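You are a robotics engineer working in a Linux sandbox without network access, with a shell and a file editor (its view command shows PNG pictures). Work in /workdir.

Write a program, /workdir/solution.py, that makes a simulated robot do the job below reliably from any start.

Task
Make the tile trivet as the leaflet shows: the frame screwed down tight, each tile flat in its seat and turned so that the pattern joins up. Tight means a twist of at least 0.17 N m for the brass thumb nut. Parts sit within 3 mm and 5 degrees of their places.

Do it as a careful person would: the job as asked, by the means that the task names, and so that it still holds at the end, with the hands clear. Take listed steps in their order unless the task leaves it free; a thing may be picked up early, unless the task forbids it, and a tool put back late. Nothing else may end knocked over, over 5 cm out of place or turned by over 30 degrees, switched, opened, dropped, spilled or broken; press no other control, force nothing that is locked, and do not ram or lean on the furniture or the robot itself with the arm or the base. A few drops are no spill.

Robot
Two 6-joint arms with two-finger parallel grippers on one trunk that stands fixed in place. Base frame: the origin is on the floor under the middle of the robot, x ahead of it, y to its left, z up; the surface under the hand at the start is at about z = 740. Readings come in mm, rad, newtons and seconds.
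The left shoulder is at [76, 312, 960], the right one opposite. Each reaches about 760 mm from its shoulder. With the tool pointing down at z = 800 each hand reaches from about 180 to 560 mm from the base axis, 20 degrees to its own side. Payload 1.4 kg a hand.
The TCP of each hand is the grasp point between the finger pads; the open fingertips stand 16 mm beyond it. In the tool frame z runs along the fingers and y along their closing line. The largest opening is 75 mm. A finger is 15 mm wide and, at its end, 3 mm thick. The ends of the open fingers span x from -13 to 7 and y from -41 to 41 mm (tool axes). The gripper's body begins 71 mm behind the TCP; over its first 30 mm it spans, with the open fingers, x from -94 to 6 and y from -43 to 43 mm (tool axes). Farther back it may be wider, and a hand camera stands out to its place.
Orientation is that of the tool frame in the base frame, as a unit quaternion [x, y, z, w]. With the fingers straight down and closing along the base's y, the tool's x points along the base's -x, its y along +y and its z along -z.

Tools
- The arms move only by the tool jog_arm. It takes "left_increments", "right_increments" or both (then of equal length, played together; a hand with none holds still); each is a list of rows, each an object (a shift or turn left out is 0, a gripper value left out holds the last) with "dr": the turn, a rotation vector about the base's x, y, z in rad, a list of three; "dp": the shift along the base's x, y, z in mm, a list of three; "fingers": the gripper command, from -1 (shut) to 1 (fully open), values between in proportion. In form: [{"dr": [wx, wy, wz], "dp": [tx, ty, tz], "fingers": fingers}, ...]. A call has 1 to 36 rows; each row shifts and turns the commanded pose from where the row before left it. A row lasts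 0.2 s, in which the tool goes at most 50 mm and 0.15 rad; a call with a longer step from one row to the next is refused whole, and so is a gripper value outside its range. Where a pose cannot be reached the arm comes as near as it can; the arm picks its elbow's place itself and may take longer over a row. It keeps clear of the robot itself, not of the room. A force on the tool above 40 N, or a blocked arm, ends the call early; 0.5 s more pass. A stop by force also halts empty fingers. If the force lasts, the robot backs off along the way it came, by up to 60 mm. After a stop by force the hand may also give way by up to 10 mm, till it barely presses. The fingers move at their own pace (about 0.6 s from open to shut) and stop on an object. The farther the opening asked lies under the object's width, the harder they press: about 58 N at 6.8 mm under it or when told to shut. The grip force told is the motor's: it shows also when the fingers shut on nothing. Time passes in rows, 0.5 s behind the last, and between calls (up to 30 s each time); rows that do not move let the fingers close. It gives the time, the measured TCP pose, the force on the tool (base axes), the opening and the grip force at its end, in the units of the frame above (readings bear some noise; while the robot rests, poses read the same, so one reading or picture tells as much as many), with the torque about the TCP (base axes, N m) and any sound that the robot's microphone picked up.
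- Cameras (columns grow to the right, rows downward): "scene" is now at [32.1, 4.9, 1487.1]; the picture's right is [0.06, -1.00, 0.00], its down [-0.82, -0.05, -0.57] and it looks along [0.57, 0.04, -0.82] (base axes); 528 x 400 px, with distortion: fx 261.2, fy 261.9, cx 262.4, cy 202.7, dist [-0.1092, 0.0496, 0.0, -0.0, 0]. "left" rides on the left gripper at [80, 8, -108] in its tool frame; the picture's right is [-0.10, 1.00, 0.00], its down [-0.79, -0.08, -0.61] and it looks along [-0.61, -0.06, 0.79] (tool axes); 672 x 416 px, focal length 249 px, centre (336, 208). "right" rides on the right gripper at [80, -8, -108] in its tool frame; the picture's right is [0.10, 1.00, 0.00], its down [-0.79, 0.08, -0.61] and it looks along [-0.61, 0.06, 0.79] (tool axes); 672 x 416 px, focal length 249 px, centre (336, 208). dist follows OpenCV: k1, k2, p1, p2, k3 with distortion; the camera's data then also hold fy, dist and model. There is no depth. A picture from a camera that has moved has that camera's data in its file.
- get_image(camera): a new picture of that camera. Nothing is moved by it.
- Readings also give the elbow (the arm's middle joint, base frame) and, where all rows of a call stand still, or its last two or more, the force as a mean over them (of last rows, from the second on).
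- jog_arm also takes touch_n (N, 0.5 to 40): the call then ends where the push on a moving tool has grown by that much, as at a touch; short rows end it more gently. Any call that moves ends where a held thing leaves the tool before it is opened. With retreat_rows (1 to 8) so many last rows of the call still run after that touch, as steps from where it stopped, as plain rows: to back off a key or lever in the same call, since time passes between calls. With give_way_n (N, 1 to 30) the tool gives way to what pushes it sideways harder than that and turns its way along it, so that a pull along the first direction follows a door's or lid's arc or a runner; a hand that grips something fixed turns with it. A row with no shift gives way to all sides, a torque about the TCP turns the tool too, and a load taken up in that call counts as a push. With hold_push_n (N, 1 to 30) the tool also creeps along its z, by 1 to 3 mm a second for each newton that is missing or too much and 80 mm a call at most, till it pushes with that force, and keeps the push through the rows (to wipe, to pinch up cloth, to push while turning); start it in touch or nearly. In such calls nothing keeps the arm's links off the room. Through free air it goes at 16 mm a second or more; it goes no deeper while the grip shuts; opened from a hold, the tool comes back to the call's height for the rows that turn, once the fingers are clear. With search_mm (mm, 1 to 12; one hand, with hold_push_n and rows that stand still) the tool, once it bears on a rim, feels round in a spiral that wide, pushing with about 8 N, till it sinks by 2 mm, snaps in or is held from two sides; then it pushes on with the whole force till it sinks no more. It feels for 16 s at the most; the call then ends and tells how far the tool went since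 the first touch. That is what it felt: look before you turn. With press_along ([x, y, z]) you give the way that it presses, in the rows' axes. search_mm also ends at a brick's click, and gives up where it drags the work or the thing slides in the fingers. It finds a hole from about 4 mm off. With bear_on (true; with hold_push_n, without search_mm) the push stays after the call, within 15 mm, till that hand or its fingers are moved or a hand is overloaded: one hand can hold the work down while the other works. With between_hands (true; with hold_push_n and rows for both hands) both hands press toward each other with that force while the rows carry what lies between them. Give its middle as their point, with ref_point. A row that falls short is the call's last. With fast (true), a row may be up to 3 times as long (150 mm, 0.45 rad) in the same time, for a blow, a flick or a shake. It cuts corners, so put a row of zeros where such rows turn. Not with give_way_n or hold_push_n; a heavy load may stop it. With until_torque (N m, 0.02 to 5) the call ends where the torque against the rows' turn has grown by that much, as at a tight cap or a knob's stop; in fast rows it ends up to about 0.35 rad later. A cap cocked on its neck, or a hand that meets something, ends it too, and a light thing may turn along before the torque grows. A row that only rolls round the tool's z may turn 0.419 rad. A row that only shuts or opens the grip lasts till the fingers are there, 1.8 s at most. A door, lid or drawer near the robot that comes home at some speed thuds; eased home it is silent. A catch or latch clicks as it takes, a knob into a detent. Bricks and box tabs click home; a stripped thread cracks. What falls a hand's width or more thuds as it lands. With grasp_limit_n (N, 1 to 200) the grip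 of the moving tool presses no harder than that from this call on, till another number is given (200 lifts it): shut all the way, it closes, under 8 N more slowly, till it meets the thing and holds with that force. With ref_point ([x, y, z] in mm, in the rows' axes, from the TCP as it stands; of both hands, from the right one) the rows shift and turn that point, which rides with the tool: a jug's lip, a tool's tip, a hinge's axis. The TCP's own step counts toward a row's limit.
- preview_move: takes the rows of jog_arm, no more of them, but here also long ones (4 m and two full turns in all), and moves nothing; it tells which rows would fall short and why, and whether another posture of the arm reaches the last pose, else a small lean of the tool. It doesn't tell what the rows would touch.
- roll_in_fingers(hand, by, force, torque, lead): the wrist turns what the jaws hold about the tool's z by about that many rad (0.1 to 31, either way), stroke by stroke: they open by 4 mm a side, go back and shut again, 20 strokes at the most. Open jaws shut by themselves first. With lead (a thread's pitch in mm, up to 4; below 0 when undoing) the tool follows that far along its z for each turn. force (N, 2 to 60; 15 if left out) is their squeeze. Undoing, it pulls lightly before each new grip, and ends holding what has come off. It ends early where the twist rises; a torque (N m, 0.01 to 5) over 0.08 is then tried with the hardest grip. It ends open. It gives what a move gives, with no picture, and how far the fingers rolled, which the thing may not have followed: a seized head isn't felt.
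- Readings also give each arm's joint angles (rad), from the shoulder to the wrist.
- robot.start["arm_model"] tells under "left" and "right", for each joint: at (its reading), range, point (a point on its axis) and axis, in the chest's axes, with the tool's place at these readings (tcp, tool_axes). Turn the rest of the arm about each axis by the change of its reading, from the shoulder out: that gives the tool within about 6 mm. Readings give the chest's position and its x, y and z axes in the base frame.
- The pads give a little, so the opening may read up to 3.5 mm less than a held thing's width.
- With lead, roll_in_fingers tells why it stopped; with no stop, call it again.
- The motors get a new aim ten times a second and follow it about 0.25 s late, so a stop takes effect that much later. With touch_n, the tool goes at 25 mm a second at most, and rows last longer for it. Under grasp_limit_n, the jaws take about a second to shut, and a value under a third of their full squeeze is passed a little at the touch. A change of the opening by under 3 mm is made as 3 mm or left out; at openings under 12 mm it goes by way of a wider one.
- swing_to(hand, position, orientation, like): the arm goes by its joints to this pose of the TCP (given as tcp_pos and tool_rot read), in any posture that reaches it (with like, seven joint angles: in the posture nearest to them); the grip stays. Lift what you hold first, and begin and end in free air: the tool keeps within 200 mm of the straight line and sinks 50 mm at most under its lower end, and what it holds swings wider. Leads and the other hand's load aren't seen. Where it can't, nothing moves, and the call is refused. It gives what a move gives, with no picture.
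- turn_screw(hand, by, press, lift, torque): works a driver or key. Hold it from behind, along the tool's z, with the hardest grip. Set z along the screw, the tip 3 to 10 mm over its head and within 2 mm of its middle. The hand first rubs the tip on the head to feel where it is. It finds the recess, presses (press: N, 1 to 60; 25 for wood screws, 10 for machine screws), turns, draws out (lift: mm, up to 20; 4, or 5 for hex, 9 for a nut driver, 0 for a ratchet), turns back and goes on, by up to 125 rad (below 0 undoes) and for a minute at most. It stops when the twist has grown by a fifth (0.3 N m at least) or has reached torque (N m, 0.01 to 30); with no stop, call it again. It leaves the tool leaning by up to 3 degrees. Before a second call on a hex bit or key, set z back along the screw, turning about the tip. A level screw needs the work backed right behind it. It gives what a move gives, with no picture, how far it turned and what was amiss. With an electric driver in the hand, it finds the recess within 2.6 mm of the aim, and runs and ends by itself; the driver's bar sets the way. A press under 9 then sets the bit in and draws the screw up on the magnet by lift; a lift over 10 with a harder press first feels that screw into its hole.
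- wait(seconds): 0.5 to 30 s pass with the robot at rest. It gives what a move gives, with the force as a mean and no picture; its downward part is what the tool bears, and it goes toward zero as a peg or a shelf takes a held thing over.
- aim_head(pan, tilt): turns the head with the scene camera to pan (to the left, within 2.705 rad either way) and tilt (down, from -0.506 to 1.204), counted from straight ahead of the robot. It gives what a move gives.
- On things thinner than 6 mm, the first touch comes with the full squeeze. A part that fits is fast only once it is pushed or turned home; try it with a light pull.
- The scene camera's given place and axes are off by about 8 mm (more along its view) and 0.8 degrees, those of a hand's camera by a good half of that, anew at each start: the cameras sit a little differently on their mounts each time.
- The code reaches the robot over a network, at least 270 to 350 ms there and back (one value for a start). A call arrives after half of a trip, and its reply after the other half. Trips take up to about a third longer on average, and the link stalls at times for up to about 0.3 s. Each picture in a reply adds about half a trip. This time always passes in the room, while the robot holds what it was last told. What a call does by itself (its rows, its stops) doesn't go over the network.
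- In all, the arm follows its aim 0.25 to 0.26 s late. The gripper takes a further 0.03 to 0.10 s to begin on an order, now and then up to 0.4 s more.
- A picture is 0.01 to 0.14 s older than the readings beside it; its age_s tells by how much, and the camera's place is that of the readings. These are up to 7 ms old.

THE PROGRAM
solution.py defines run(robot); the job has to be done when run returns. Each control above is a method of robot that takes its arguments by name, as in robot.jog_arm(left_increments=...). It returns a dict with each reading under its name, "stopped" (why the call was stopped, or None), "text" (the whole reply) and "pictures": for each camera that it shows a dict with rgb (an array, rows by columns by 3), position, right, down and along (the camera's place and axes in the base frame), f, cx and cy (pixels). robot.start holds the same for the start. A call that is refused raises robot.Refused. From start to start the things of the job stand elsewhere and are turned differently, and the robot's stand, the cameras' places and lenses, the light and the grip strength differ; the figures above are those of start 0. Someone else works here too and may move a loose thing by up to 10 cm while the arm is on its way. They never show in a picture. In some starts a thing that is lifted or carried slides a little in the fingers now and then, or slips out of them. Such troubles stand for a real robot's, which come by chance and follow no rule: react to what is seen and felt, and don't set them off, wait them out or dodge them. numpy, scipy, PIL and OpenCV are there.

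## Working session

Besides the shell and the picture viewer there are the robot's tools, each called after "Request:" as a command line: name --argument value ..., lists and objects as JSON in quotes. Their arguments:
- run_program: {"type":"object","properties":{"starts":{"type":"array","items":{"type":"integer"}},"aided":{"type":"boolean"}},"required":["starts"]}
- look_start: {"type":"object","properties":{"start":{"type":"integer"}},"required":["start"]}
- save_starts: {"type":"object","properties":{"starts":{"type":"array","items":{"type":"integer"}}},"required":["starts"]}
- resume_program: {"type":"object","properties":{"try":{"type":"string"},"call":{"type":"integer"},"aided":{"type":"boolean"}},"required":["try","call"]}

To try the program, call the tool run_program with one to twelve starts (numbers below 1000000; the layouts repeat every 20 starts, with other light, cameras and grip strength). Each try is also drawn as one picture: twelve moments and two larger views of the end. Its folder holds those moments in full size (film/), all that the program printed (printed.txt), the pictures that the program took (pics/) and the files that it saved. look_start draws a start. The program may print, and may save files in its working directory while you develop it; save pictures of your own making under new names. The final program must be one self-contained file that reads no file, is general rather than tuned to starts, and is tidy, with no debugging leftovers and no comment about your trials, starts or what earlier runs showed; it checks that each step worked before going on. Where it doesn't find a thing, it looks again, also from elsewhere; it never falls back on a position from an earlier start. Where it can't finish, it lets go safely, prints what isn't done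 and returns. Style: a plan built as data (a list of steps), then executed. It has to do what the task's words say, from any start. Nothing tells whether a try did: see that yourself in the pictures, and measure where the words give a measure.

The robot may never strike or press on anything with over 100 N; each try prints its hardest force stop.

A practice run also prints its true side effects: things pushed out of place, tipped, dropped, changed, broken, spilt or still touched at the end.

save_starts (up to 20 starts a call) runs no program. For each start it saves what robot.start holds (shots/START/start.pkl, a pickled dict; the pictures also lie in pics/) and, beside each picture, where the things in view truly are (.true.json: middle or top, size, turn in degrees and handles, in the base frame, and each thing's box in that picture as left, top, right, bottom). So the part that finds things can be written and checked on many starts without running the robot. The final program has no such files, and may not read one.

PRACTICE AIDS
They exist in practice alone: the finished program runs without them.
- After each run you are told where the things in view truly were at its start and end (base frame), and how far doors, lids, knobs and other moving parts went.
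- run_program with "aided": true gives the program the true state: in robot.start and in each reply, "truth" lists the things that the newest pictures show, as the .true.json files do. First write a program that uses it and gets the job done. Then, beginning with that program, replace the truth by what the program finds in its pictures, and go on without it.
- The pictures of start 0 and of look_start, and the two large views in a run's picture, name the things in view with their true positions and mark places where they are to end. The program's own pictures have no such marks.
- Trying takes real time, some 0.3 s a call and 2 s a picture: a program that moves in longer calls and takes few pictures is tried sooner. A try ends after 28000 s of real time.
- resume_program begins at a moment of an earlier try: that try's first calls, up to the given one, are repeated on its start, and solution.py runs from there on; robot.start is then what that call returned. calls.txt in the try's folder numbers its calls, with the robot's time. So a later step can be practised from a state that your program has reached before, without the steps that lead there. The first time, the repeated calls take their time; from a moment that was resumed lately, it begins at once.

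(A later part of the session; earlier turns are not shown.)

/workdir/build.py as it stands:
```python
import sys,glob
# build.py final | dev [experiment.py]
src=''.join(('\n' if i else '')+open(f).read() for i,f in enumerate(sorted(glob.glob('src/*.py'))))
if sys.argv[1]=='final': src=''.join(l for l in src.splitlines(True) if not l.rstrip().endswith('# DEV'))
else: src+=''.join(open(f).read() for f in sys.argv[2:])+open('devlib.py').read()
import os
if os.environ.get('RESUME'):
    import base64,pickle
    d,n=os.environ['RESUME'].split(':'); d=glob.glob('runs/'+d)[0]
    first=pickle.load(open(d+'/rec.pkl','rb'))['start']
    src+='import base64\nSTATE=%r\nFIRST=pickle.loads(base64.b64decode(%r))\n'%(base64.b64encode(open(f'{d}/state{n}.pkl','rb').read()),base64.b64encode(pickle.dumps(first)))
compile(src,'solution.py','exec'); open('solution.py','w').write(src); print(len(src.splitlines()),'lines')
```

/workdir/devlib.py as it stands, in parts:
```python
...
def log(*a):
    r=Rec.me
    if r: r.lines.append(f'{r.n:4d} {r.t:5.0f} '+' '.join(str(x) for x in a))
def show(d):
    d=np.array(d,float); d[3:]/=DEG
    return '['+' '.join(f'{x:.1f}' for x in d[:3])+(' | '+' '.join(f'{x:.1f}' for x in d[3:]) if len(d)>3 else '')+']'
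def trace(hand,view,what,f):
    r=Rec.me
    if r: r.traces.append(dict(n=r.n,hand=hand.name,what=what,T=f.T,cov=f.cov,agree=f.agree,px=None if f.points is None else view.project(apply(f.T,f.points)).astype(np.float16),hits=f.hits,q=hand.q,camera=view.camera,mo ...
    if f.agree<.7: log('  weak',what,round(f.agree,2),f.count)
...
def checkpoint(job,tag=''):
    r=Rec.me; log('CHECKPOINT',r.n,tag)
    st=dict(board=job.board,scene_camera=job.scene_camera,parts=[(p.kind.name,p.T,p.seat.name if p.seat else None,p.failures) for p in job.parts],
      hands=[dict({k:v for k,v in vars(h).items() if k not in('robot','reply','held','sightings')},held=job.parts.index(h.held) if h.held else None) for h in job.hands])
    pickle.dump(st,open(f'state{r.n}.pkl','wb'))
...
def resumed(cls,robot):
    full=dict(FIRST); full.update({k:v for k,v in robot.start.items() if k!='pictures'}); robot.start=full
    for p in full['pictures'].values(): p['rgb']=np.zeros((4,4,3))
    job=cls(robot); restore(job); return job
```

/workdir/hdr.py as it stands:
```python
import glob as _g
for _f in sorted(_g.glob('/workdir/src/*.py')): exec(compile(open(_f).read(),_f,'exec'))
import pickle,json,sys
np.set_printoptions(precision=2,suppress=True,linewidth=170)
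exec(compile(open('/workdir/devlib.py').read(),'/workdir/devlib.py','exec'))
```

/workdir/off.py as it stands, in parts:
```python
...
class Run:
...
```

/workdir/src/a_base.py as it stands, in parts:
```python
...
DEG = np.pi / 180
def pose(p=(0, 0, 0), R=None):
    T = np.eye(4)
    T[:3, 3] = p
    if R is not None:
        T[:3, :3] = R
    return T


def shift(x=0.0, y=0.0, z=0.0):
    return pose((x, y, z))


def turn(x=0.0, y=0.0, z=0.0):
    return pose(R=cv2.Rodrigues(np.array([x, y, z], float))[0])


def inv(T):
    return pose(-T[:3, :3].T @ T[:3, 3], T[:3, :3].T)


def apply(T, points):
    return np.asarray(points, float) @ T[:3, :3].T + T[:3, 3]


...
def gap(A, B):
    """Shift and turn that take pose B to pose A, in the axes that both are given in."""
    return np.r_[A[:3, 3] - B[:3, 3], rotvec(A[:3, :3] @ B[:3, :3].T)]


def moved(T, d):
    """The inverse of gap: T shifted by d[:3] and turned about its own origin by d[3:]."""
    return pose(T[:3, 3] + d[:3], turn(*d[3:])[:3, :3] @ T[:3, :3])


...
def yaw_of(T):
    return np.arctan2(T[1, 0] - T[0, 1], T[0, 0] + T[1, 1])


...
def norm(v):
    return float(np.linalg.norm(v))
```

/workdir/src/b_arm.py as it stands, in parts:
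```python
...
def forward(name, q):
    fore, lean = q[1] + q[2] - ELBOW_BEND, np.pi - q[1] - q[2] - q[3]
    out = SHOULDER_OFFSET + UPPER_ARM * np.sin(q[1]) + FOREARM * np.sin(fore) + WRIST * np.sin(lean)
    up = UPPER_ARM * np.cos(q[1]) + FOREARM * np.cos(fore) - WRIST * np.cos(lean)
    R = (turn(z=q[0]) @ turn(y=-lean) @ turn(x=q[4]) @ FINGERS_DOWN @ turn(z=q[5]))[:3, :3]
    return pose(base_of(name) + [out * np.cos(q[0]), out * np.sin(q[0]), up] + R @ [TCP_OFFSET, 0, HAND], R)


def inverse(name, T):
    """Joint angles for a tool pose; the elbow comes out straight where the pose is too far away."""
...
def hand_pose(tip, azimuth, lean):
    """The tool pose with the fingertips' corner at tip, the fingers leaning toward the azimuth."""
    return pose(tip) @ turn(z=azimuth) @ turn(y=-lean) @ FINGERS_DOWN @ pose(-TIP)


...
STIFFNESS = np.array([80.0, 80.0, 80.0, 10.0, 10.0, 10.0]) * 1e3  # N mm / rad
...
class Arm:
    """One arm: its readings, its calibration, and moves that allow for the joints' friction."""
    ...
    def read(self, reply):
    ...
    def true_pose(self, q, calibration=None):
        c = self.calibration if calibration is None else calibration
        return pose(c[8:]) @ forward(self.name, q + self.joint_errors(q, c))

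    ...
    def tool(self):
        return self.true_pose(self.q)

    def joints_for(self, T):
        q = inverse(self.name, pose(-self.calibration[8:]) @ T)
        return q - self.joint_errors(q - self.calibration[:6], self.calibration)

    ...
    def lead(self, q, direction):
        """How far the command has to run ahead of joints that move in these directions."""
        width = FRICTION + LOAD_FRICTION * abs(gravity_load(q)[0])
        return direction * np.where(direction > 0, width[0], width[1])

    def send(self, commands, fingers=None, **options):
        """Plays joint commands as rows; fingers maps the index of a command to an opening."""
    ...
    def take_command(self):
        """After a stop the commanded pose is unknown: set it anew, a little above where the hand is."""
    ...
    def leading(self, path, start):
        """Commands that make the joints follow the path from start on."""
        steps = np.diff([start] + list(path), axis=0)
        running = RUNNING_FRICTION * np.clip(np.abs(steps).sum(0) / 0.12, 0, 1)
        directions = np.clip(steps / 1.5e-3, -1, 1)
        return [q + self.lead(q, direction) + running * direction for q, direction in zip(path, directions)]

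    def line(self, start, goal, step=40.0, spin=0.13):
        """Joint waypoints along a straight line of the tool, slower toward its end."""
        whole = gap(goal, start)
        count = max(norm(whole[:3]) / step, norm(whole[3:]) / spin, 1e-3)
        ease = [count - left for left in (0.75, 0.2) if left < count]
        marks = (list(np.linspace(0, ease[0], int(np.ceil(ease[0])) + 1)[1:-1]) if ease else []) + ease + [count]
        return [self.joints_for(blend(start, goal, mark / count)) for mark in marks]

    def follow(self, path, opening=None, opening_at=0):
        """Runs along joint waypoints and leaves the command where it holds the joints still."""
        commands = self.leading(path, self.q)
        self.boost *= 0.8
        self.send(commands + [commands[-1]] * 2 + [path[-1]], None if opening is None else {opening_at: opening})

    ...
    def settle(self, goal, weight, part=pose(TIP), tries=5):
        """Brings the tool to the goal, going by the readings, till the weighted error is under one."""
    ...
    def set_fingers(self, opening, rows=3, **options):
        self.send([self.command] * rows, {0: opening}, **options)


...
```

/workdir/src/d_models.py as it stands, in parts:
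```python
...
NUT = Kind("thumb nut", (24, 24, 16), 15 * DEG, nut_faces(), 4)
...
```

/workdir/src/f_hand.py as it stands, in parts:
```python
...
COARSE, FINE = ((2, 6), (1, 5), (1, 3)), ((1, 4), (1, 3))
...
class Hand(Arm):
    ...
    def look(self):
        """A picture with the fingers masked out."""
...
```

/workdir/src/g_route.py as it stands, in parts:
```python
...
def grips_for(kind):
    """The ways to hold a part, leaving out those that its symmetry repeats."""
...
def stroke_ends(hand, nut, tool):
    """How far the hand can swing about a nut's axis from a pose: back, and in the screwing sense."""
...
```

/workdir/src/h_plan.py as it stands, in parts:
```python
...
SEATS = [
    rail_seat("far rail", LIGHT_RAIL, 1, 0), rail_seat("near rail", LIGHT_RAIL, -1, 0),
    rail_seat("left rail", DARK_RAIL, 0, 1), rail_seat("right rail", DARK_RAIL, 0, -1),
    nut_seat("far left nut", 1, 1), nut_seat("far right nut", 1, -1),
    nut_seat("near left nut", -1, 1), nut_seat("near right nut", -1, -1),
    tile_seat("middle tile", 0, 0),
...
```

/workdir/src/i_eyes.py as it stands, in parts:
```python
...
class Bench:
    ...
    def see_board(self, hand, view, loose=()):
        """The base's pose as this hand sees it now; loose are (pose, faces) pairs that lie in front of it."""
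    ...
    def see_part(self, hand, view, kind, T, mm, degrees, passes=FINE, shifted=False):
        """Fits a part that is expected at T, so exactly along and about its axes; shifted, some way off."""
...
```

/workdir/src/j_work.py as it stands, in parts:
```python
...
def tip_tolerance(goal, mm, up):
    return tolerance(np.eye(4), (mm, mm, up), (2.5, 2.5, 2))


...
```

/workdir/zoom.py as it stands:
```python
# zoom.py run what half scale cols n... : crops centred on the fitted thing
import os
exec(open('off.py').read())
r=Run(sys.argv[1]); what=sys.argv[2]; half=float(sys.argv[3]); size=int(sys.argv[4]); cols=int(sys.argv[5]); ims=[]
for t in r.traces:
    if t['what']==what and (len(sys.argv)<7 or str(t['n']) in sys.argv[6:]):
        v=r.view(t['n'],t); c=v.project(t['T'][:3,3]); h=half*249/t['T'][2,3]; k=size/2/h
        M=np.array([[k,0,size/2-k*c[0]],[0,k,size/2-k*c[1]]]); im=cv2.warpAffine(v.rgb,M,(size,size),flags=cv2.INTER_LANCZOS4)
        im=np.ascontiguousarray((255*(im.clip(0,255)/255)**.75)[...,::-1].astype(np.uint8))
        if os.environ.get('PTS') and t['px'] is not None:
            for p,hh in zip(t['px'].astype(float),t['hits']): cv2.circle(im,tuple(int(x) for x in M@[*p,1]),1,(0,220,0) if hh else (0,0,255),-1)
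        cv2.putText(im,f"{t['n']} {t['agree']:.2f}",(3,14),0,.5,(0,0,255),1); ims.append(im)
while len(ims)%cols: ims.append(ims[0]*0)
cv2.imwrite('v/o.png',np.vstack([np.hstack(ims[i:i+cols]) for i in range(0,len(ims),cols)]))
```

```bash
cd /workdir; cut -c1-300 runs/017_start0/log.txt
```

```text
   0     0 TAKE thumb nut right lean0 side0 az-15 tip[-6.   0.  -2.5] final cost3.3
   2   267   with right lean0 side0 az-15 tip[-6.   0.  -2.5] final cost3.3 [449.1 -398.8 751.7 | -0.0 0.0 -0.0]
   4   269   tip off [-0.6 0.5 1.3 | -0.2 0.2 0.1]
   6   272   tip off [-1.8 1.0 -4.1 | 0.9 0.6 0.0]
   8   274   tip off [-0.5 0.4 0.6 | -0.3 0.1 0.1]
   9   276   closed 22.6 58.1
  11   279   hold off [-0.4 -0.1 0.2 | -0.2 -0.0 0.1] 22.6
  11   279 CHECKPOINT 11 held
  13   285   at [-0.1 0.3 15.8 | 0.1 0.1 -0.4] hold [-0.1 0.1 13.7] 1.06
  13   285      miss [ 3.5 -0.3 -1.7 -0.  -0.5  0. ]
  15   287   at [2.1 -0.1 12.7 | 0.2 -0.4 0.2] hold [-0.3 0.1 13.8] 1.06
  15   287      miss [-1.4  0.2  0.  -0.1  0.  -0. ]
  17   288   at [2.0 -0.0 12.9 | 0.2 -0.3 0.0] hold [-0.2 0.0 13.8] 1.06
  17   288      miss [-1.2  0.1 -0.1 -0.1 -0.1 -0. ]
  19   290   at [1.7 0.0 13.0 | 0.2 -0.2 -0.1] hold [-0.2 0.1 13.7] 1.06
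  19   290      miss [-0.8 -0.  -0.1 -0.1 -0.1  0. ]
  19   290 CHECKPOINT 19 lined up
  21   292   at [0.1 0.0 9.6 | 0.3 -0.0 0.1] hold [0.4 -0.0 12.9] 1.06
  21   292 [1.8, 0.3, -1.1] [([442.0, -66.0, 788.0], -10.0, 1)]
  23   295   at [-0.2 -0.2 4.8 | 0.0 0.4 0.0] hold [0.0 -0.1 13.3] 1.07
  23   295 [-2.5, -0.3, 0.0] [([441.0, -67.0, 783.0], -10.0, 0)]
  25   297   at [-0.2 -0.2 4.6 | 0.0 0.4 0.0] hold [-0.1 -0.0 13.4] 1.07
  25   297 [2.7, 1.9, 1.7] [([441.0, -67.0, 783.0], -10.0, 0)]
  25   297 CHECKPOINT 25 down
  26   328 STOPPED the arm has no room for the strokes
  26   328 -0.082, 0.0, 1.799, 1.204, 1.398, -0.552]
left_elbow: [59.0, 299.0, 1222.9]
right_tcp_pos: [440.9, -54.6, 791.0]
right_tool_rot: [0.59, 0.807, 0.011, -0.023]
right_contact_force: [3.0, 2.4, 1.4]
right_wrist_torque: [-0.04, -0.08, 0.05]
right_opening: 23.2
right_finger_force: 9.4
right_joint angles: [0.457, 0.838, 0.0, 1.414, 0.892, 1.518, 1.717]
right_elbow: [254.1, -204.9, 1137.2]
chest position: [-0.2, -0.0, 960.0]
chest axes: [[1.0, 0.0, 0.0001], [0.0, 1.0, 0.0], [-0.0001, 0.0, 1.0]]
head pan, tilt: [0.063, 0.958]
fingers rolled: 2.129
strokes: 5
stopped: the arm has no room for the strokes
  27   328 [([443.0, -67.0, 783.0], -91.0, 0)] [449.6 -49.1 785.6] 23.2
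  28   406 STOPPED the grip shut on nothing
  28   406 time_s: 406.2
left_tcp_pos: [237.2, 497.8, 1002.5]
left_tool_rot: [-0.144, 0.98, 0.005, 0.138]
left_contact_force: [-0.2, 0.0, -0.3]
left_mean force: [0.0, -0.05, -0.09]
left_wrist_torque: [0.01, -0.0
  29   406 [([443.0, -65.0, 783.0], -143.0, 0)] [459.2 -49.5 807.6] 0.0
  30   409 STOPPED the jaws are shut, and hold nothing
  30   409 time_s: 409.0
left_tcp_pos: [237.2, 497.8, 1002.5]
left_tool_rot: [-0.144, 0.98, 0.005, 0.138]
left_contact_force: [0.3, -0.5, -0.4]
left_mean force: [-0.06, -0.11, 0.1]
left_wrist_torque: [0.02, -0.0
  31   409 [([443.0, -65.0, 783.0], -143.0, 0)] [459.2 -49.5 807.6] 0.0
  32   412 STOPPED the jaws are shut, and hold nothing
  32   412 time_s: 411.9
left_tcp_pos: [237.2, 497.8, 1002.5]
left_tool_rot: [-0.144, 0.98, 0.005, 0.138]
left_contact_force: [-0.4, -0.1, 0.2]
left_mean force: [0.15, -0.02, -0.03]
left_wrist_torque: [-0.05, -0
  33   412 [([443.0, -65.0, 783.0], -143.0, 0)] [459.1 -49.5 807.5] 0.0
  34   415 STOPPED the jaws are shut, and hold nothing
  34   415 time_s: 414.7
left_tcp_pos: [237.2, 497.8, 1002.5]
left_tool_rot: [-0.144, 0.98, 0.005, 0.138]
left_contact_force: [-0.1, 0.2, -0.7]
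left_mean force: [-0.11, 0.05, 0.15]
left_wrist_torque: [0.03, 0.04
  35   415 [([443.0, -65.0, 783.0], -143.0, 0)] [459.1 -49.5 807.4] 0.0
  36   418 STOPPED the jaws are shut, and hold nothing
  36   418 , 1.398, -0.55]
left_elbow: [59.0, 299.0, 1222.9]
right_tcp_pos: [450.1, -55.2, 813.2]
right_tool_rot: [0.595, 0.803, 0.031, 0.006]
right_contact_force: [0.9, -0.6, 0.8]
right_mean force: [-0.29, -0.21, 0.27]
right_wrist_torque: [0.0, 0.02, 0.01]
right_opening: 0.0
right_finger_force: 0.1
right_joint angles: [0.459, 0.77, 0.0, 1.438, 0.873, 1.552, 1.735]
right_elbow: [243.1, -210.1, 1150.0]
chest position: [-0.1, -0.0, 960.0]
chest axes: [[1.0, 0.0, 0.0], [0.0, 1.0, 0.0], [0.0, 0.0, 1.0]]
head pan, tilt: [0.063, 0.958]
fingers rolled: 0.0
strokes: 0
stopped: the jaws are shut, and hold nothing
  37   418 [([443.0, -65.0, 783.0], -143.0, 0)] [459.1 -49.5 807.4] 0.0
  37   418 cpu 2
```

```bash
cd /workdir; cat > e2.py <<'E'

def nut_truth(robot):
    return [(t['centre'],t['yaw'],t['tilt']) for t in robot.truth or [] if 'nut' in t['name'] and t['centre'][2]>762]
def experiment(robot):
    job=resumed(Fitter,robot)
    seat=SEATS[7]; hand=job.hands[1]; part=hand.held
    grip=grips_for(NUT)[0]
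    N=hand.tool@hand.hold; N=pose(N[:3,3])@turn(z=yaw_of(N)); place=inv(hand.board)@N; height=place[2,3]-19
    place=seat.T@turn(z=yaw_of(place))
    back,fore=stroke_ends(hand,N,N@grip.tool); log('ends',back/DEG,fore/DEG)
    def arc(a,b,dz=0):
        n=int(abs(a-b)/.125)+1; sh=(1-np.cos(np.linspace(0,np.pi,n+2)[1:]))/8+np.linspace(0,.75,n+2)[1:]
        return [hand.joints_for(hand.board@place@shift(z=height+dz)@turn(z=a+(b-a)*s)@grip.tool) for s in sh]
    a=0
    for i in range(16):
        path=arc(a,-fore,-1.0)
        hand.set_fingers(0,rows=1,grasp_limit_n=15 if i<12 else 30)
        g=hand.opening,hand.reply['right_finger_force']
        cmds=hand.leading(path,hand.q); hand.send(cmds+[cmds[-1]]*2)
        r=hand.reply; log(i,'grip',g,'end',hand.opening,r['right_contact_force'],r['right_wrist_torque'],'lag',(hand.command-hand.q)*1000,'off',show(gap(hand.tool,hand.true_pose(path[-1]))))
        hand.send([hand.q,hand.q],{1:38})
        hand.held=None
        hand.follow(arc(-fore,back,0.5)); a=back
        view=hand.look(); T=hand.board@place@shift(z=height)
        job.see_board(hand,view,[(inv(view.camera)@T,NUT.faces)])
        f=job.see_part(hand,view,NUT,hand.board@place@shift(z=height),(.3,.3,2),(1,1,1),COARSE); trace(hand,view,'part',f)
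        at=inv(hand.board@place)@view.camera@f.T; height=at[2,3]
        log('     nut',at[:3,3].round(2).tolist(),round(f.agree,2),nut_truth(robot),'hand off',show(gap(hand.tool,hand.board@place@shift(z=height)@turn(z=a)@grip.tool)))
        checkpoint(job)
E
RESUME=017_start0:25 python3 build.py dev e2.py; sed -n 168,174p runs/017_start0/calls.txt
```

```text
1742 lines
168 294.6 s jog_arm
169 295.0 s get_image
170 296.8 s jog_arm
171 297.1 s get_image
172 328.2 s roll_in_fingers
173 328.5 s get_image
174 406.2 s roll_in_fingers
```

Request:
resume_program --try "017_start0" --call 171 --aided true

```text
start 0: the program ran to its end; ended at 544 s after 64 calls; force stops 0; side effects: none; picture: runs/018_start0/film.png
truly, at the start (base frame, mm): light frame rail middle [533.0, -143.0, 760.0], turned 0.0 degrees; light frame rail middle [533.0, -255.0, 760.0], turned 0.0 degrees; dark frame rail middle [533.0, -199.0, 760.0], turned 0.0 degrees; dark frame rail middle [533.0, -311.0, 760.0], turned 0.0 degrees; middle tile middle [466.0, 195.0, 754.0], turned 91.0 degrees; edge tile middle [364.0, 341.0, 746.0], turned -4.0 degrees; edge tile middle [505.0, 303.0, 754.0], turned -94.0 degrees; edge tile middle [530.0, 208.0, 754.0], turned -178.0 degrees; edge tile middle [631.0, 179.0, 754.0], turned -75.0 degrees; corner tile middle [528.0, 480.0, 752.0], turned -139.0 degrees; corner tile middle [490.0, 392.0, 754.0], turned -80.0 degrees; corner tile middle [691.0, 287.0, 754.0], turned 180.0 degrees; corner tile middle [574.0, 368.0, 754.0], turned -9.0 degrees; brass thumb nut middle [441.0, -407.0, 756.0], turned -55.0 degrees; brass thumb nut middle [512.0, -416.0, 756.0], turned 60.0 degrees; brass thumb nut middle [590.0, -398.0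, 756.0], turned 38.0 degrees
truly, at the end (base frame, mm): light frame rail middle [441.0, 24.0, 763.0], turned 90.0 degrees; light frame rail middle [624.0, 26.0, 763.0], turned 91.0 degrees; dark frame rail middle [533.0, -66.0, 764.0], turned 1.0 degrees; dark frame rail middle [532.0, 115.0, 763.0], turned 1.0 degrees; middle tile middle [466.0, 195.0, 754.0], turned 91.0 degrees; edge tile middle [364.0, 341.0, 746.0], turned -4.0 degrees; edge tile middle [505.0, 303.0, 754.0], turned -95.0 degrees; edge tile middle [530.0, 208.0, 754.0], turned -178.0 degrees; edge tile middle [631.0, 179.0, 754.0], turned -75.0 degrees; corner tile middle [528.0, 481.0, 752.0], turned -139.0 degrees; corner tile middle [490.0, 392.0, 754.0], turned -80.0 degrees; corner tile middle [691.0, 287.0, 754.0], turned 180.0 degrees; corner tile middle [574.0, 368.0, 754.0], turned -9.0 degrees; brass thumb nut middle [443.0, -67.0, 777.0], turned -51.0 degrees; trivet base middle [533.0, 24.0, 763.0], turned -90.0 degrees; grey work board middle [573.0, 25.0, 747.0], turned -90.0 degrees
  try: (globals().get('experiment') or _run)(r)
         ~~~~~~~~~~~~~~~~~~~~~~~~~~~~~~~~~~~~~^^^
  File "solution.py", line 1664, in experiment
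    cmds=hand.leading(path,hand.q); hand.send(cmds+[cmds[-1]]*2)
                                    ~~~~~~~~~^^^^^^^^^^^^^^^^^^^
  File "solution.py", line 1714, in _logged
    q0=self.q.copy(); e=self.boost.copy(); _send(self,c,*a,**k)
                                           ~~~~~^^^^^^^^^^^^^^^
  File "solution.py", line 231, in send
    raise Trouble(f"the {self.name} arm was stopped: {why}")
<run_path>.Trouble: the right arm was stopped: stopped in row 28 (right hand): the held thing left the tool; the commanded pose is now the measured one

calls 64 time 544.2 cpu 2
```

```bash
cd /workdir; grep -v CHECKP runs/018_start0/log.txt | cut -c1-220
```

```text
   0     0 ends 110.0 110.0
   2   304 0 grip (23.2, 17.8) end 23.2 [3.9, 1.8, -1.6] [-0.04, -0.03, 0.03] lag [  5.6 -33.4   9.4 -25.7   4.   20.2] off [-1.4 0.6 1.6 | -0.1 -0.2 0.3]
   5   313      nut [-0.84, -0.08, 5.4] 0.89 [([441.0, -67.0, 783.0], -120.0, 0)] hand off [2.0 -2.9 1.7 | -0.3 0.1 -0.3]
   7   323 1 grip (22.9, 15.3) end 22.9 [2.2, 1.5, -0.3] [-0.04, -0.06, 0.03] lag [  3.  -34.7  15.6 -25.5   5.1  24.6] off [-0.3 2.4 2.4 | -0.1 -0.5 0.7]
  10   333      nut [-0.65, -0.16, 5.05] 0.9 [([441.0, -67.0, 782.0], 22.0, 0)] hand off [-0.8 -1.8 1.1 | -0.2 -0.1 0.1]
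  12   343 2 grip (23.2, 14.7) end 23.2 [2.5, 0.7, 0.1] [-0.01, -0.13, 0.11] lag [  8.5 -29.    4.1 -15.2   1.6  25.9] off [-0.0 0.6 2.3 | 0.2 -0.7 0.5]
  15   353      nut [-0.83, -0.12, 4.15] 0.9 [([441.0, -67.0, 781.0], 163.0, 0)] hand off [-0.3 -2.9 0.6 | -0.2 -0.0 -0.2]
  17   363 3 grip (22.9, 14.4) end 22.9 [4.3, 2.0, 0.0] [-0.03, 0.05, 0.1] lag [  5.6 -27.9  -3.1  -5.3   2.4  20.9] off [-0.4 1.5 1.2 | 0.3 -0.9 0.4]
  20   373      nut [-0.65, -0.13, 3.68] 0.97 [([441.0, -67.0, 781.0], -56.0, 0)] hand off [-0.5 -2.3 0.3 | -0.1 -0.0 -0.2]
  22   383 4 grip (23.2, 14.8) end 23.2 [4.4, 0.8, -0.8] [-0.04, 0.02, 0.08] lag [  6.5 -27.5  -2.6  -8.7   6.4  13.7] off [-0.1 0.4 1.3 | 0.0 -0.8 -0.1]
  25   393      nut [-0.88, -0.12, 2.96] 0.86 [([441.0, -67.0, 780.0], 85.0, 0)] hand off [-0.4 -2.5 1.4 | -0.3 -0.4 0.1]
  27   403 5 grip (22.9, 13.7) end 22.9 [3.1, 1.2, -0.2] [-0.02, -0.13, 0.05] lag [  7.6 -27.4  -0.3 -10.5   2.   26.8] off [-0.4 0.7 2.0 | 0.3 -0.8 0.6]
  30   413      nut [-0.62, -0.15, 2.49] 0.94 [([441.0, -67.0, 780.0], -133.0, 0)] hand off [-1.0 -3.5 1.1 | -0.1 -0.0 -0.1]
  32   423 6 grip (23.2, 14.0) end 23.2 [1.9, 0.5, 0.5] [0.03, -0.14, 0.07] lag [  7.2 -24.8  -4.2  -4.7   2.7  25.1] off [-0.0 1.0 2.2 | 0.3 -1.0 0.5]
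  35   433      nut [-0.79, -0.18, 1.85] 0.88 [([441.0, -67.0, 779.0], 7.0, 0)] hand off [-2.4 -3.5 0.2 | -0.1 -0.0 -0.0]
  37   443 7 grip (22.9, 13.8) end 22.9 [3.4, 1.2, -0.1] [-0.05, -0.09, 0.04] lag [  4.5 -28.4   0.1  -8.   11.5  20.2] off [0.4 0.8 1.4 | -0.2 -1.1 0.4]
  40   453      nut [-0.58, 0.01, 1.15] 0.85 [([441.0, -67.0, 778.0], 150.0, 0)] hand off [-0.6 -4.8 1.7 | -0.7 -0.3 -0.1]
  42   463 8 grip (23.2, 10.3) end 23.2 [4.5, 2.8, -0.3] [-0.08, -0.02, 0.07] lag [  3.9 -19.4 -14.8   4.9   7.4  17.7] off [-0.6 1.3 2.0 | 0.2 -1.4 0.3]
  45   473      nut [-0.73, -0.15, 0.6] 0.87 [([441.0, -67.0, 778.0], -69.0, 0)] hand off [-1.3 -4.2 -0.1 | -0.2 -0.3 -0.1]
  47   483 9 grip (22.9, 13.4) end 22.9 [3.1, 1.2, 0.2] [-0.05, -0.15, 0.08] lag [  5.9 -23.8 -11.3   4.3   8.3  26. ] off [-0.1 0.5 1.0 | 0.1 -1.3 0.6]
  50   493      nut [-0.71, 0.1, -0.45] 0.88 [([441.0, -67.0, 777.0], 73.0, 0)] hand off [-1.8 -5.3 -0.2 | -0.4 -0.2 -0.2]
  52   503 10 grip (23.2, 9.7) end 23.2 [3.7, 1.8, 0.0] [-0.09, 0.03, 0.1] lag [  9.4 -21.3 -15.3   7.1   8.1  26.7] off [0.3 -0.9 1.1 | 0.2 -1.4 0.5]
  55   513      nut [-0.94, 0.04, -0.72] 0.89 [([441.0, -66.0, 777.0], -23.0, 0)] hand off [-2.8 -5.2 -0.3 | -0.5 -0.3 0.2]
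  57   523 11 grip (23.2, 13.7) end 18.3 [2.8, 4.7, -0.4] [0.01, -0.01, 0.15] lag [-11.7 -29.5  -7.   28.8 -42.   25.8] off [-2.6 17.4 2.3 | 3.3 -1.2 1.7]
  61   534      nut [-1.07, 0.11, -0.86] 0.93 [([441.0, -65.0, 777.0], -31.0, 0)] hand off [1.1 -10.2 -1.0 | -0.5 -0.6 -0.4]
  63   543 STOPPED stopped in row 28 (right hand): the held thing left the tool; the commanded pose is now the measured one
  64   544 Traceback (most recent call last):
  File "solution.py", line 1720, in run
    try: (globals().get('experiment') or _run)(r)
         ~~~~~~~~~~~~~~~~~~~~~~~~~~~~~~~~~~~~~^^^
  File "solution.py", line 1664, in experiment
    cmds=hand.leading(path,hand.q); hand.send(cmds+[cmds[-1]]*2)
                                    ~~~~~~~~~^^^^^^^^^^^^^^^^^^^
  File "solution.py", line 1714, in _logged
    q0=self.q.copy(); e=self.boost.copy(); _send(self,c,*a,**k)
                                           ~~~~~^^^^^^^^^^^^^^^
  File "solution.py", line 231, in send
    raise Trouble(f"the {self.name} arm was stopped: {why}")
<run_path>.Trouble: the right arm was stopped: stopped in row 28 (right hand): the held thing left the tool; the commanded pose is now the measured one

  64   544 cpu 2
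```

```bash
cd /workdir; cat > e2.py <<'E'

def nut_truth(robot):
    return [(t['centre'],t['yaw'],t['tilt']) for t in robot.truth or [] if 'nut' in t['name'] and t['centre'][2]>762]
def experiment(robot):
    job=resumed(Fitter,robot)
    seat=SEATS[7]; hand=job.hands[1]
    grip=grips_for(NUT)[0]
    N=hand.board@seat.T@shift(-.5,0,-1.5); a0=yaw_of(inv(N)@hand.tool@inv(grip.tool))
    hand.settle(N@turn(z=a0)@grip.tool,tip_tolerance(N,1.2,1.2))
    hand.set_fingers(0,rows=1,grasp_limit_n=200); log(hand.opening,hand.reply['right_finger_force'])
    N=hand.tool@inv(grip.tool); N=pose(N[:3,3])@turn(z=yaw_of(N)); hold=inv(N)@hand.tool
    J=lambda a:hand.joints_for(N@turn(z=a)@hold)
    a=0; np.set_printoptions(precision=2)
    for step in [20,20,20,10,10]+[5]*24:
        b=a-step*DEG; path=[J(x) for x in np.linspace(a,b,4)[1:]]
        cmds=hand.leading(path,J(a)); hand.send(cmds+[cmds[-1]]*2); a=b
        r=hand.reply; dq=(J(a-.01)-J(a))/.01; tau=(STIFFNESS/1e3*(hand.command-hand.q))@dq; fr=(STIFFNESS/1e3*hand.lead(hand.q,np.sign(dq)))@dq
        hand.look()
        log(round(a/DEG),round(yaw_of(inv(N)@hand.tool@inv(hold))/DEG,1),nut_truth(robot)[0][1],hand.opening,r['right_contact_force'],r['right_wrist_torque'],f'tau {tau:.2f} fr {fr:.2f} k {(STIFFNESS/1e3*dq)@dq:.1f}',[l for l in r['text'].splitlines() if 'sound' in l])
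        if tau-fr>3: break
E
RESUME=018_start0:50 python3 build.py dev e2.py; sed -n 221,222p runs/018_start0/calls.txt
```

```text
1733 lines
221 493.0 s get_image
222 495.3 s jog_arm
```

Request:
resume_program --try "018_start0" --call 221 --aided true

```text
start 0: the program ran to its end; ended at 558 s after 54 calls; force stops 0; side effects: none; picture: runs/019_start0/film.png
truly, at the start (base frame, mm): light frame rail middle [533.0, -143.0, 760.0], turned 0.0 degrees; light frame rail middle [533.0, -255.0, 760.0], turned 0.0 degrees; dark frame rail middle [533.0, -199.0, 760.0], turned 0.0 degrees; dark frame rail middle [533.0, -311.0, 760.0], turned 0.0 degrees; middle tile middle [466.0, 195.0, 754.0], turned 91.0 degrees; edge tile middle [364.0, 341.0, 746.0], turned -4.0 degrees; edge tile middle [505.0, 303.0, 754.0], turned -94.0 degrees; edge tile middle [530.0, 208.0, 754.0], turned -178.0 degrees; edge tile middle [631.0, 179.0, 754.0], turned -75.0 degrees; corner tile middle [528.0, 480.0, 752.0], turned -139.0 degrees; corner tile middle [490.0, 392.0, 754.0], turned -80.0 degrees; corner tile middle [691.0, 287.0, 754.0], turned 180.0 degrees; corner tile middle [574.0, 368.0, 754.0], turned -9.0 degrees; brass thumb nut middle [441.0, -407.0, 756.0], turned -55.0 degrees; brass thumb nut middle [512.0, -416.0, 756.0], turned 60.0 degrees; brass thumb nut middle [590.0, -398.0, 756.0], turned 38.0 degrees
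truly, at the end (base frame, mm): light frame rail middle [439.0, 27.0, 763.0], turned 89.0 degrees; light frame rail middle [621.0, 25.0, 763.0], turned 89.0 degrees; dark frame rail middle [529.0, -65.0, 764.0], turned -1.0 degrees; dark frame rail middle [531.0, 117.0, 763.0], turned -1.0 degrees; middle tile middle [464.0, 196.0, 754.0], turned 91.0 degrees; edge tile middle [364.0, 341.0, 746.0], turned -4.0 degrees; edge tile middle [504.0, 304.0, 754.0], turned -95.0 degrees; edge tile middle [528.0, 209.0, 754.0], turned -178.0 degrees; edge tile middle [629.0, 179.0, 754.0], turned -76.0 degrees; corner tile middle [528.0, 482.0, 752.0], turned -140.0 degrees; corner tile middle [489.0, 393.0, 754.0], turned -80.0 degrees; corner tile middle [690.0, 287.0, 754.0], turned 180.0 degrees; corner tile middle [573.0, 369.0, 754.0], turned -9.0 degrees; brass thumb nut middle [438.0, -64.0, 777.0], turned -58.0 degrees; brass thumb nut middle [508.0, -415.0, 756.0], turned 59.0 degrees; brass thumb nut middle [586.0, -397.0, 756.0], turned 38.0 degrees
  try: (globals().get('experiment') or _run)(r)
         ~~~~~~~~~~~~~~~~~~~~~~~~~~~~~~~~~~~~~^^^
  File "solution.py", line 1661, in experiment
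    cmds=hand.leading(path,J(a)); hand.send(cmds+[cmds[-1]]*2); a=b
                                  ~~~~~~~~~^^^^^^^^^^^^^^^^^^^
  File "solution.py", line 1705, in _logged
    q0=self.q.copy(); e=self.boost.copy(); _send(self,c,*a,**k)
                                           ~~~~~^^^^^^^^^^^^^^^
  File "solution.py", line 231, in send
    raise Trouble(f"the {self.name} arm was stopped: {why}")
<run_path>.Trouble: the right arm was stopped: stopped in row 5 (right hand): the held thing left the tool; the commanded pose is now the measured one

calls 54 time 558.2 cpu 0
```

```bash
cd /workdir; grep -v CHECKP runs/019_start0/log.txt | cut -c1-220
```

```text
   6   502 22.9 57.7
   8   504 -20 -18.9 54.0 22.9 [-0.9, -1.1, 2.8] [-0.28, 0.51, 0.1] tau 1.84 fr 1.04 k 19.8 []
  10   506 -40 -39.1 33.0 22.9 [-2.5, -2.3, 1.1] [0.07, 0.31, 0.08] tau 2.22 fr 1.08 k 19.8 []
  12   509 -60 -59.6 13.0 22.9 [-1.3, -2.3, 0.8] [0.12, 0.47, 0.06] tau 1.97 fr 1.02 k 17.8 []
  14   511 -70 -69.8 3.0 22.9 [-1.7, -2.9, 1.7] [0.13, 0.42, 0.09] tau 2.12 fr 0.94 k 16.1 []
  16   513 -80 -79.9 -7.0 22.9 [-3.8, -3.6, 0.8] [0.1, 0.21, 0.08] tau 1.72 fr 0.83 k 14.1 []
  18   516 -85 -84.5 -12.0 22.9 [-0.4, -1.9, 1.1] [0.15, 0.4, 0.1] tau 1.62 fr 0.76 k 13.1 []
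  20   518 -90 -89.3 -17.0 22.9 [-2.3, -3.1, 2.3] [0.12, 0.17, 0.14] tau 1.62 fr 0.69 k 12.1 []
  22   520 -95 -94.1 -22.0 22.9 [-0.3, -2.1, 1.7] [0.04, 0.32, 0.16] tau 1.41 fr 0.61 k 11.2 []
  24   522 -100 -98.7 -26.0 22.6 [-1.5, -2.8, 1.6] [0.08, 0.11, 0.25] tau 1.24 fr 0.52 k 10.3 []
  26   525 -105 -103.5 -31.0 22.6 [-1.6, -2.7, 0.2] [0.13, 0.24, 0.28] tau 1.11 fr 0.43 k 9.7 []
  28   527 -110 -108.3 -36.0 22.6 [-2.9, -2.9, 0.5] [0.14, 0.1, 0.32] tau 0.88 fr 0.33 k 9.2 []
  30   529 -115 -112.8 -40.0 22.6 [0.7, -1.2, 0.7] [0.15, 0.15, 0.35] tau 0.69 fr 0.23 k 9.0 []
  32   532 -120 -117.3 -45.0 22.6 [1.5, 0.2, 1.0] [0.1, 0.13, 0.46] tau 0.58 fr 0.22 k 8.9 []
  34   534 -125 -122.5 -47.0 22.6 [2.9, -1.5, -0.7] [0.26, 0.1, 0.42] tau 0.47 fr 0.31 k 9.2 []
  36   536 -130 -129.5 -48.0 22.6 [4.9, 1.3, 0.7] [0.17, -0.04, -0.01] tau 0.17 fr 0.41 k 9.6 []
  38   539 -135 -133.7 -48.0 22.3 [7.4, 2.3, -0.9] [0.09, 0.08, 0.28] tau 0.32 fr 0.51 k 10.2 []
  40   541 -140 -138.0 -49.0 22.3 [6.4, 2.3, 0.1] [0.02, 0.08, 0.38] tau 0.40 fr 0.59 k 11.0 []
  42   543 -145 -142.2 -51.0 22.0 [4.9, 0.1, -0.6] [0.14, -0.06, 0.46] tau 0.52 fr 0.68 k 12.0 []
  44   546 -150 -147.0 -53.0 22.3 [6.1, 1.6, -0.3] [0.07, 0.0, 0.52] tau 0.47 fr 0.75 k 13.0 []
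  46   548 -155 -152.1 -55.0 22.3 [6.0, 1.3, -0.1] [0.04, -0.04, 0.5] tau 0.37 fr 0.82 k 14.0 []
  48   550 -160 -159.6 -56.0 22.0 [5.6, 1.2, -1.4] [-0.03, 0.0, 0.17] tau -0.22 fr 0.88 k 15.0 []
  50   552 -165 -163.6 -57.0 21.7 [5.3, 1.5, -0.6] [0.14, -0.01, 0.33] tau -0.00 fr 0.93 k 16.0 []
  52   555 -170 -168.0 -57.0 21.7 [5.3, 0.4, -0.7] [0.21, -0.12, 0.39] tau 0.44 fr 0.97 k 16.9 []
  53   557 STOPPED stopped in row 5 (right hand): the held thing left the tool; the commanded pose is now the measured one
  54   558 Traceback (most recent call last):
  File "solution.py", line 1711, in run
    try: (globals().get('experiment') or _run)(r)
         ~~~~~~~~~~~~~~~~~~~~~~~~~~~~~~~~~~~~~^^^
  File "solution.py", line 1661, in experiment
    cmds=hand.leading(path,J(a)); hand.send(cmds+[cmds[-1]]*2); a=b
                                  ~~~~~~~~~^^^^^^^^^^^^^^^^^^^
  File "solution.py", line 1705, in _logged
    q0=self.q.copy(); e=self.boost.copy(); _send(self,c,*a,**k)
                                           ~~~~~^^^^^^^^^^^^^^^
  File "solution.py", line 231, in send
    raise Trouble(f"the {self.name} arm was stopped: {why}")
<run_path>.Trouble: the right arm was stopped: stopped in row 5 (right hand): the held thing left the tool; the commanded pose is now the measured one

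  54   558 cpu 0
```

```bash
cd /workdir
cat > t.py <<'E'
exec(open('off.py').read())
r=Run('018_start0'); st=pickle.load(open('runs/017_start0/state25.pkl','rb')); c0=st['hands'][1]['command']
def sim(f):
    T=forward('right',c0); E=T.copy(); out=[]
    for i,(name,k,o) in enumerate(r.calls):
        if name=='jog_arm':
            for row in k['right_increments']:
                d=np.r_[row['dp'],row['dr']]; E=moved(E,d); T=moved(T,f(d,T))
            if i+1 in (2,12,22,32,42,52): out.append((inverse('right',E)-inverse('right',T))*1000)
    return np.array(out)
np.set_printoptions(precision=1)
print('round3',sim(lambda d,T:np.r_[d[:3].round(1),d[3:].round(3)])[-1])
print('round4',sim(lambda d,T:np.r_[d[:3].round(2),d[3:].round(4)])[-1])
def snap(d,T):
    z=T[:3,2]; w=d[3:]
    return np.r_[d[:3],z*(z@w)] if norm(w)>1e-6 and abs(z@w)/norm(w)>.999 else d
print('snap',sim(snap)[-1])
for i,(name,k,o) in enumerate(r.calls[:12]):
    if name=='jog_arm': print(i+1,len(k['right_increments']),round(o['time_s'],1),[l for l in o['text'].splitlines() if not l.startswith(('left','right','chest','head','time','truth'))])
E
python3 t.py
```

```text
round3 [-10.5 -17.5  34.7 -53.7  34.7  -9.1]
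round4 [-0.1  0.8 -1.7  2.1 -0.7  0.8]
snap [  7.4   1.8  -8.3  11.7 -19.9   9.4]
1 1 298.8 []
2 19 303.5 []
3 2 304.7 []
4 36 312.7 []
6 1 315.3 []
7 35 323.2 []
8 2 324.6 []
9 36 332.7 []
11 1 335.3 []
12 35 343.2 []
```

```bash
cd /workdir; cat > e3.py <<'E'

def experiment(robot):
    np.set_printoptions(precision=1)
    h=Arm(robot,'right'); h.take_command()
    N=hand_pose((400,-200,900),0.2,0)
    def home():
        h.take_command(); h.follow(h.line(h.tool,N))
    def probe(tag):
        out=[]
        for s in (1,-1):
            c=h.joints_for(N); h.send([c+s*.06]*2+[c]*4); out.append(h.q-c)
        log(tag,np.mean(out,0)*1000)
    def raw(rows): h.read(robot.jog_arm(right_increments=rows))
    home(); probe('start'); probe('again')
    for i in range(2): raw([{'dr':[.0004,0,0]}]*36)
    probe('tiny turns 29'); home(); probe('home')
    for i in range(3): raw([{'dp':[0,.04,0]}]*36)
    probe('tiny shifts 4.3mm'); home(); probe('home')
    raw([{'dr':[0,.001,.1]},{'dr':[0,.001,-.1]}]*18)
    probe('near rolls 36'); home(); probe('home')
    C=pose(apply(N,[0,0,0]))
    for rep in range(2):
        for k in range(3):
            for a,b in ((0,-1.9),(-1.9,1.9),(1.9,0)):
                path=[h.joints_for(C@turn(z=x)@inv(C)@N) for x in np.linspace(a,b,int(abs(a-b)/.125)+1)[1:]]
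                if rep: h.set_fingers(0 if k%2 else 38,rows=1,grasp_limit_n=15)
                h.follow(path)
        probe(f'strokes {rep}'); home(); probe('home')
E
python3 build.py dev e3.py
```

```text
1738 lines
```

Request:
run_program --starts '[0]'

```text
start 0: the program ran to its end; ended at 243 s after 70 calls; force stops 0; side effects: none; picture: runs/020_start0/film.png
truly, at the start (base frame, mm): light frame rail middle [533.0, -143.0, 760.0], turned 0.0 degrees; light frame rail middle [533.0, -255.0, 760.0], turned 0.0 degrees; dark frame rail middle [533.0, -199.0, 760.0], turned 0.0 degrees; dark frame rail middle [533.0, -311.0, 760.0], turned 0.0 degrees; middle tile middle [466.0, 195.0, 754.0], turned 91.0 degrees; edge tile middle [364.0, 341.0, 746.0], turned -4.0 degrees; edge tile middle [505.0, 303.0, 754.0], turned -94.0 degrees; edge tile middle [530.0, 208.0, 754.0], turned -178.0 degrees; edge tile middle [631.0, 179.0, 754.0], turned -75.0 degrees; corner tile middle [528.0, 480.0, 752.0], turned -139.0 degrees; corner tile middle [490.0, 392.0, 754.0], turned -80.0 degrees; corner tile middle [691.0, 287.0, 754.0], turned 180.0 degrees; corner tile middle [574.0, 368.0, 754.0], turned -9.0 degrees; brass thumb nut middle [441.0, -407.0, 756.0], turned -55.0 degrees; brass thumb nut middle [512.0, -416.0, 756.0], turned 60.0 degrees; brass thumb nut middle [590.0, -398.0, 756.0], turned 38.0 degrees
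truly, at the end (base frame, mm): light frame rail middle [533.0, -143.0, 760.0], turned 0.0 degrees; light frame rail middle [533.0, -255.0, 760.0], turned 0.0 degrees; dark frame rail middle [533.0, -199.0, 760.0], turned 0.0 degrees; dark frame rail middle [533.0, -311.0, 760.0], turned 0.0 degrees; middle tile middle [466.0, 195.0, 754.0], turned 91.0 degrees; edge tile middle [364.0, 341.0, 746.0], turned -4.0 degrees; edge tile middle [505.0, 303.0, 754.0], turned -94.0 degrees; edge tile middle [530.0, 208.0, 754.0], turned -178.0 degrees; edge tile middle [631.0, 179.0, 754.0], turned -75.0 degrees; corner tile middle [528.0, 480.0, 752.0], turned -139.0 degrees; corner tile middle [490.0, 392.0, 754.0], turned -80.0 degrees; corner tile middle [691.0, 287.0, 754.0], turned 180.0 degrees; corner tile middle [574.0, 368.0, 754.0], turned -9.0 degrees; brass thumb nut middle [441.0, -407.0, 756.0], turned -55.0 degrees; brass thumb nut middle [512.0, -416.0, 756.0], turned 60.0 degrees; brass thumb nut middle [590.0, -398.0, 756.0], turned 38.0 degrees
calls 70 time 242.7 cpu 0
```

```bash
cd /workdir; cat runs/020_start0/log.txt | cut -c1-220
```

```text
   5    10 start [-1.4  3.2  5.8  0.3  2.4  0.1]
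   7    15 again [-2.7 -0.2 10.  -3.1  0.7 -1.6]
  11    36 tiny turns 29 [-11.4  -0.5  17.3  -7.7  25.4 -12.1]
  15    44 home [ 0.5 -3.4  9.8 -0.4  1.4  0.3]
  20    73 tiny shifts 4.3mm [ 3.1 -1.  16.7 -8.5  0.9  4.1]
  24    81 home [-2.5  1.7  5.8  0.1  2.   0.5]
  27    94 near rolls 36 [ -6.8  38.8 -52.7  50.9  11.5  -4.8]
  31   102 home [-1.8  5.3 -1.4  4.2  1.6 -1.9]
  42   157 strokes 0 [ 2.6  8.7  7.6 -2.6  0.9  3.1]
  46   165 home [-0.8  2.8  2.9  0.9  1.5  1.3]
  66   235 strokes 1 [-1.9  2.  11.1 -8.3  1.7 -0.7]
  70   243 home [ 0.6 -0.1  3.4 -0.7  0.1  1.3]
  70   243 cpu 0
```

```bash
cd /workdir; python3 - <<'E'
exec(open('off.py').read())
np.set_printoptions(precision=0)
r=Run('018_start0')
for n,name,q0,c,q1,e in r.R['moves']:
    if n%5==4 or n<12: print(n,len(c),(c[-1]-q1)*1000,np.round(q1,2).tolist(), 'ext',np.round(c.min(0)[[2,3]],2).tolist(),np.round(c.max(0)[[2,3]],2).tolist())
print(r.calls[3][2]['text'][-400:])
E
```

```text
1 1 [ 0.  6.  1.  2. -0. -0.] [0.54, 1.0, 1.07, 1.04, 0.04, 0.02] ext [1.07, 1.04] [1.07, 1.04]
2 19 [  6. -33.   9. -26.   4.  20.] [0.45, 0.75, 1.53, 0.82, 0.04, 1.85] ext [1.1, 0.79] [1.54, 1.0]
3 2 [ 1. -1. -1.  0. -0.  1.] [0.45, 0.76, 1.53, 0.82, 0.04, 1.84] ext [1.53, 0.82] [1.53, 0.82]
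4 35 [ 1.  6. -9.  7.  5. -1.] [0.64, 0.76, 1.51, 0.83, 0.04, -1.8] ext [1.06, 0.81] [1.52, 1.06]
6 1 [ 0.  5. -9.  6.  6. -2.] [0.64, 0.76, 1.51, 0.83, 0.04, -1.8] ext [1.5, 0.83] [1.5, 0.83]
7 34 [  3. -35.  16. -25.   5.  25.] [0.46, 0.75, 1.54, 0.8, 0.03, 1.84] ext [1.08, 0.78] [1.55, 1.03]
8 2 [ 1. -1. -1. -0. -0. -0.] [0.46, 0.75, 1.54, 0.8, 0.04, 1.84] ext [1.54, 0.8] [1.54, 0.8]
9 35 [  1.   7. -12.   6.   5.   1.] [0.65, 0.75, 1.53, 0.81, 0.03, -1.8] ext [1.08, 0.79] [1.54, 1.04]
11 1 [ -0.   6. -11.   8.   5.   1.] [0.65, 0.75, 1.53, 0.81, 0.04, -1.8] ext [1.52, 0.82] [1.52, 0.82]
14 35 [ 4.  3. -9.  4.  3. -1.] [0.64, 0.76, 1.53, 0.81, 0.04, -1.8] ext [1.08, 0.79] [1.54, 1.04]
19 35 [ 1.  3. -9.  4.  2. -1.] [0.65, 0.76, 1.53, 0.81, 0.04, -1.8] ext [1.08, 0.78] [1.54, 1.03]
24 35 [  3.   8. -16.  11.   6.   2.] [0.65, 0.75, 1.54, 0.8, 0.03, -1.8] ext [1.08, 0.79] [1.54, 1.03]
29 35 [  4.   9. -17.   6.   3.   3.] [0.64, 0.75, 1.54, 0.8, 0.04, -1.8] ext [1.08, 0.78] [1.54, 1.03]
34 35 [  2.  11. -24.  11.   3.   2.] [0.65, 0.75, 1.55, 0.8, 0.04, -1.8] ext [1.09, 0.78] [1.54, 1.03]
39 35 [  3.  10. -19.   9.  11.   3.] [0.64, 0.76, 1.54, 0.8, 0.03, -1.8] ext [1.09, 0.78] [1.54, 1.03]
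44 35 [  3.  10. -26.  16.   6.   2.] [0.64, 0.76, 1.55, 0.79, 0.03, -1.8] ext [1.09, 0.78] [1.54, 1.03]
49 35 [  4.  12. -30.  16.   8.   1.] [0.64, 0.76, 1.56, 0.79, 0.03, -1.8] ext [1.09, 0.77] [1.54, 1.02]
54 35 [  2.  12. -29.  16.   8.   0.] [0.65, 0.76, 1.56, 0.78, 0.03, -1.8] ext [1.09, 0.77] [1.54, 1.02]
.2, 0.9, 0.6]
right_wrist_torque: [-0.01, 0.01, -0.02]
right_opening: 38.1
right_finger_force: 0.1
right_joint angles: [0.641, 0.761, 0.0, 1.513, 0.826, 1.534, -1.799]
right_elbow: [222.2, -179.0, 1150.9]
right joints allow a turn about the tool's z of: [4.014, -0.175]
chest position: [-0.1, -0.0, 960.0]
chest axes: [[1.0, 0.0, 0.0], [0.0, 1.0, 0.0], [0.0, 0.0, 1.0]]
head pan, tilt: [0.063, 0.958]
```

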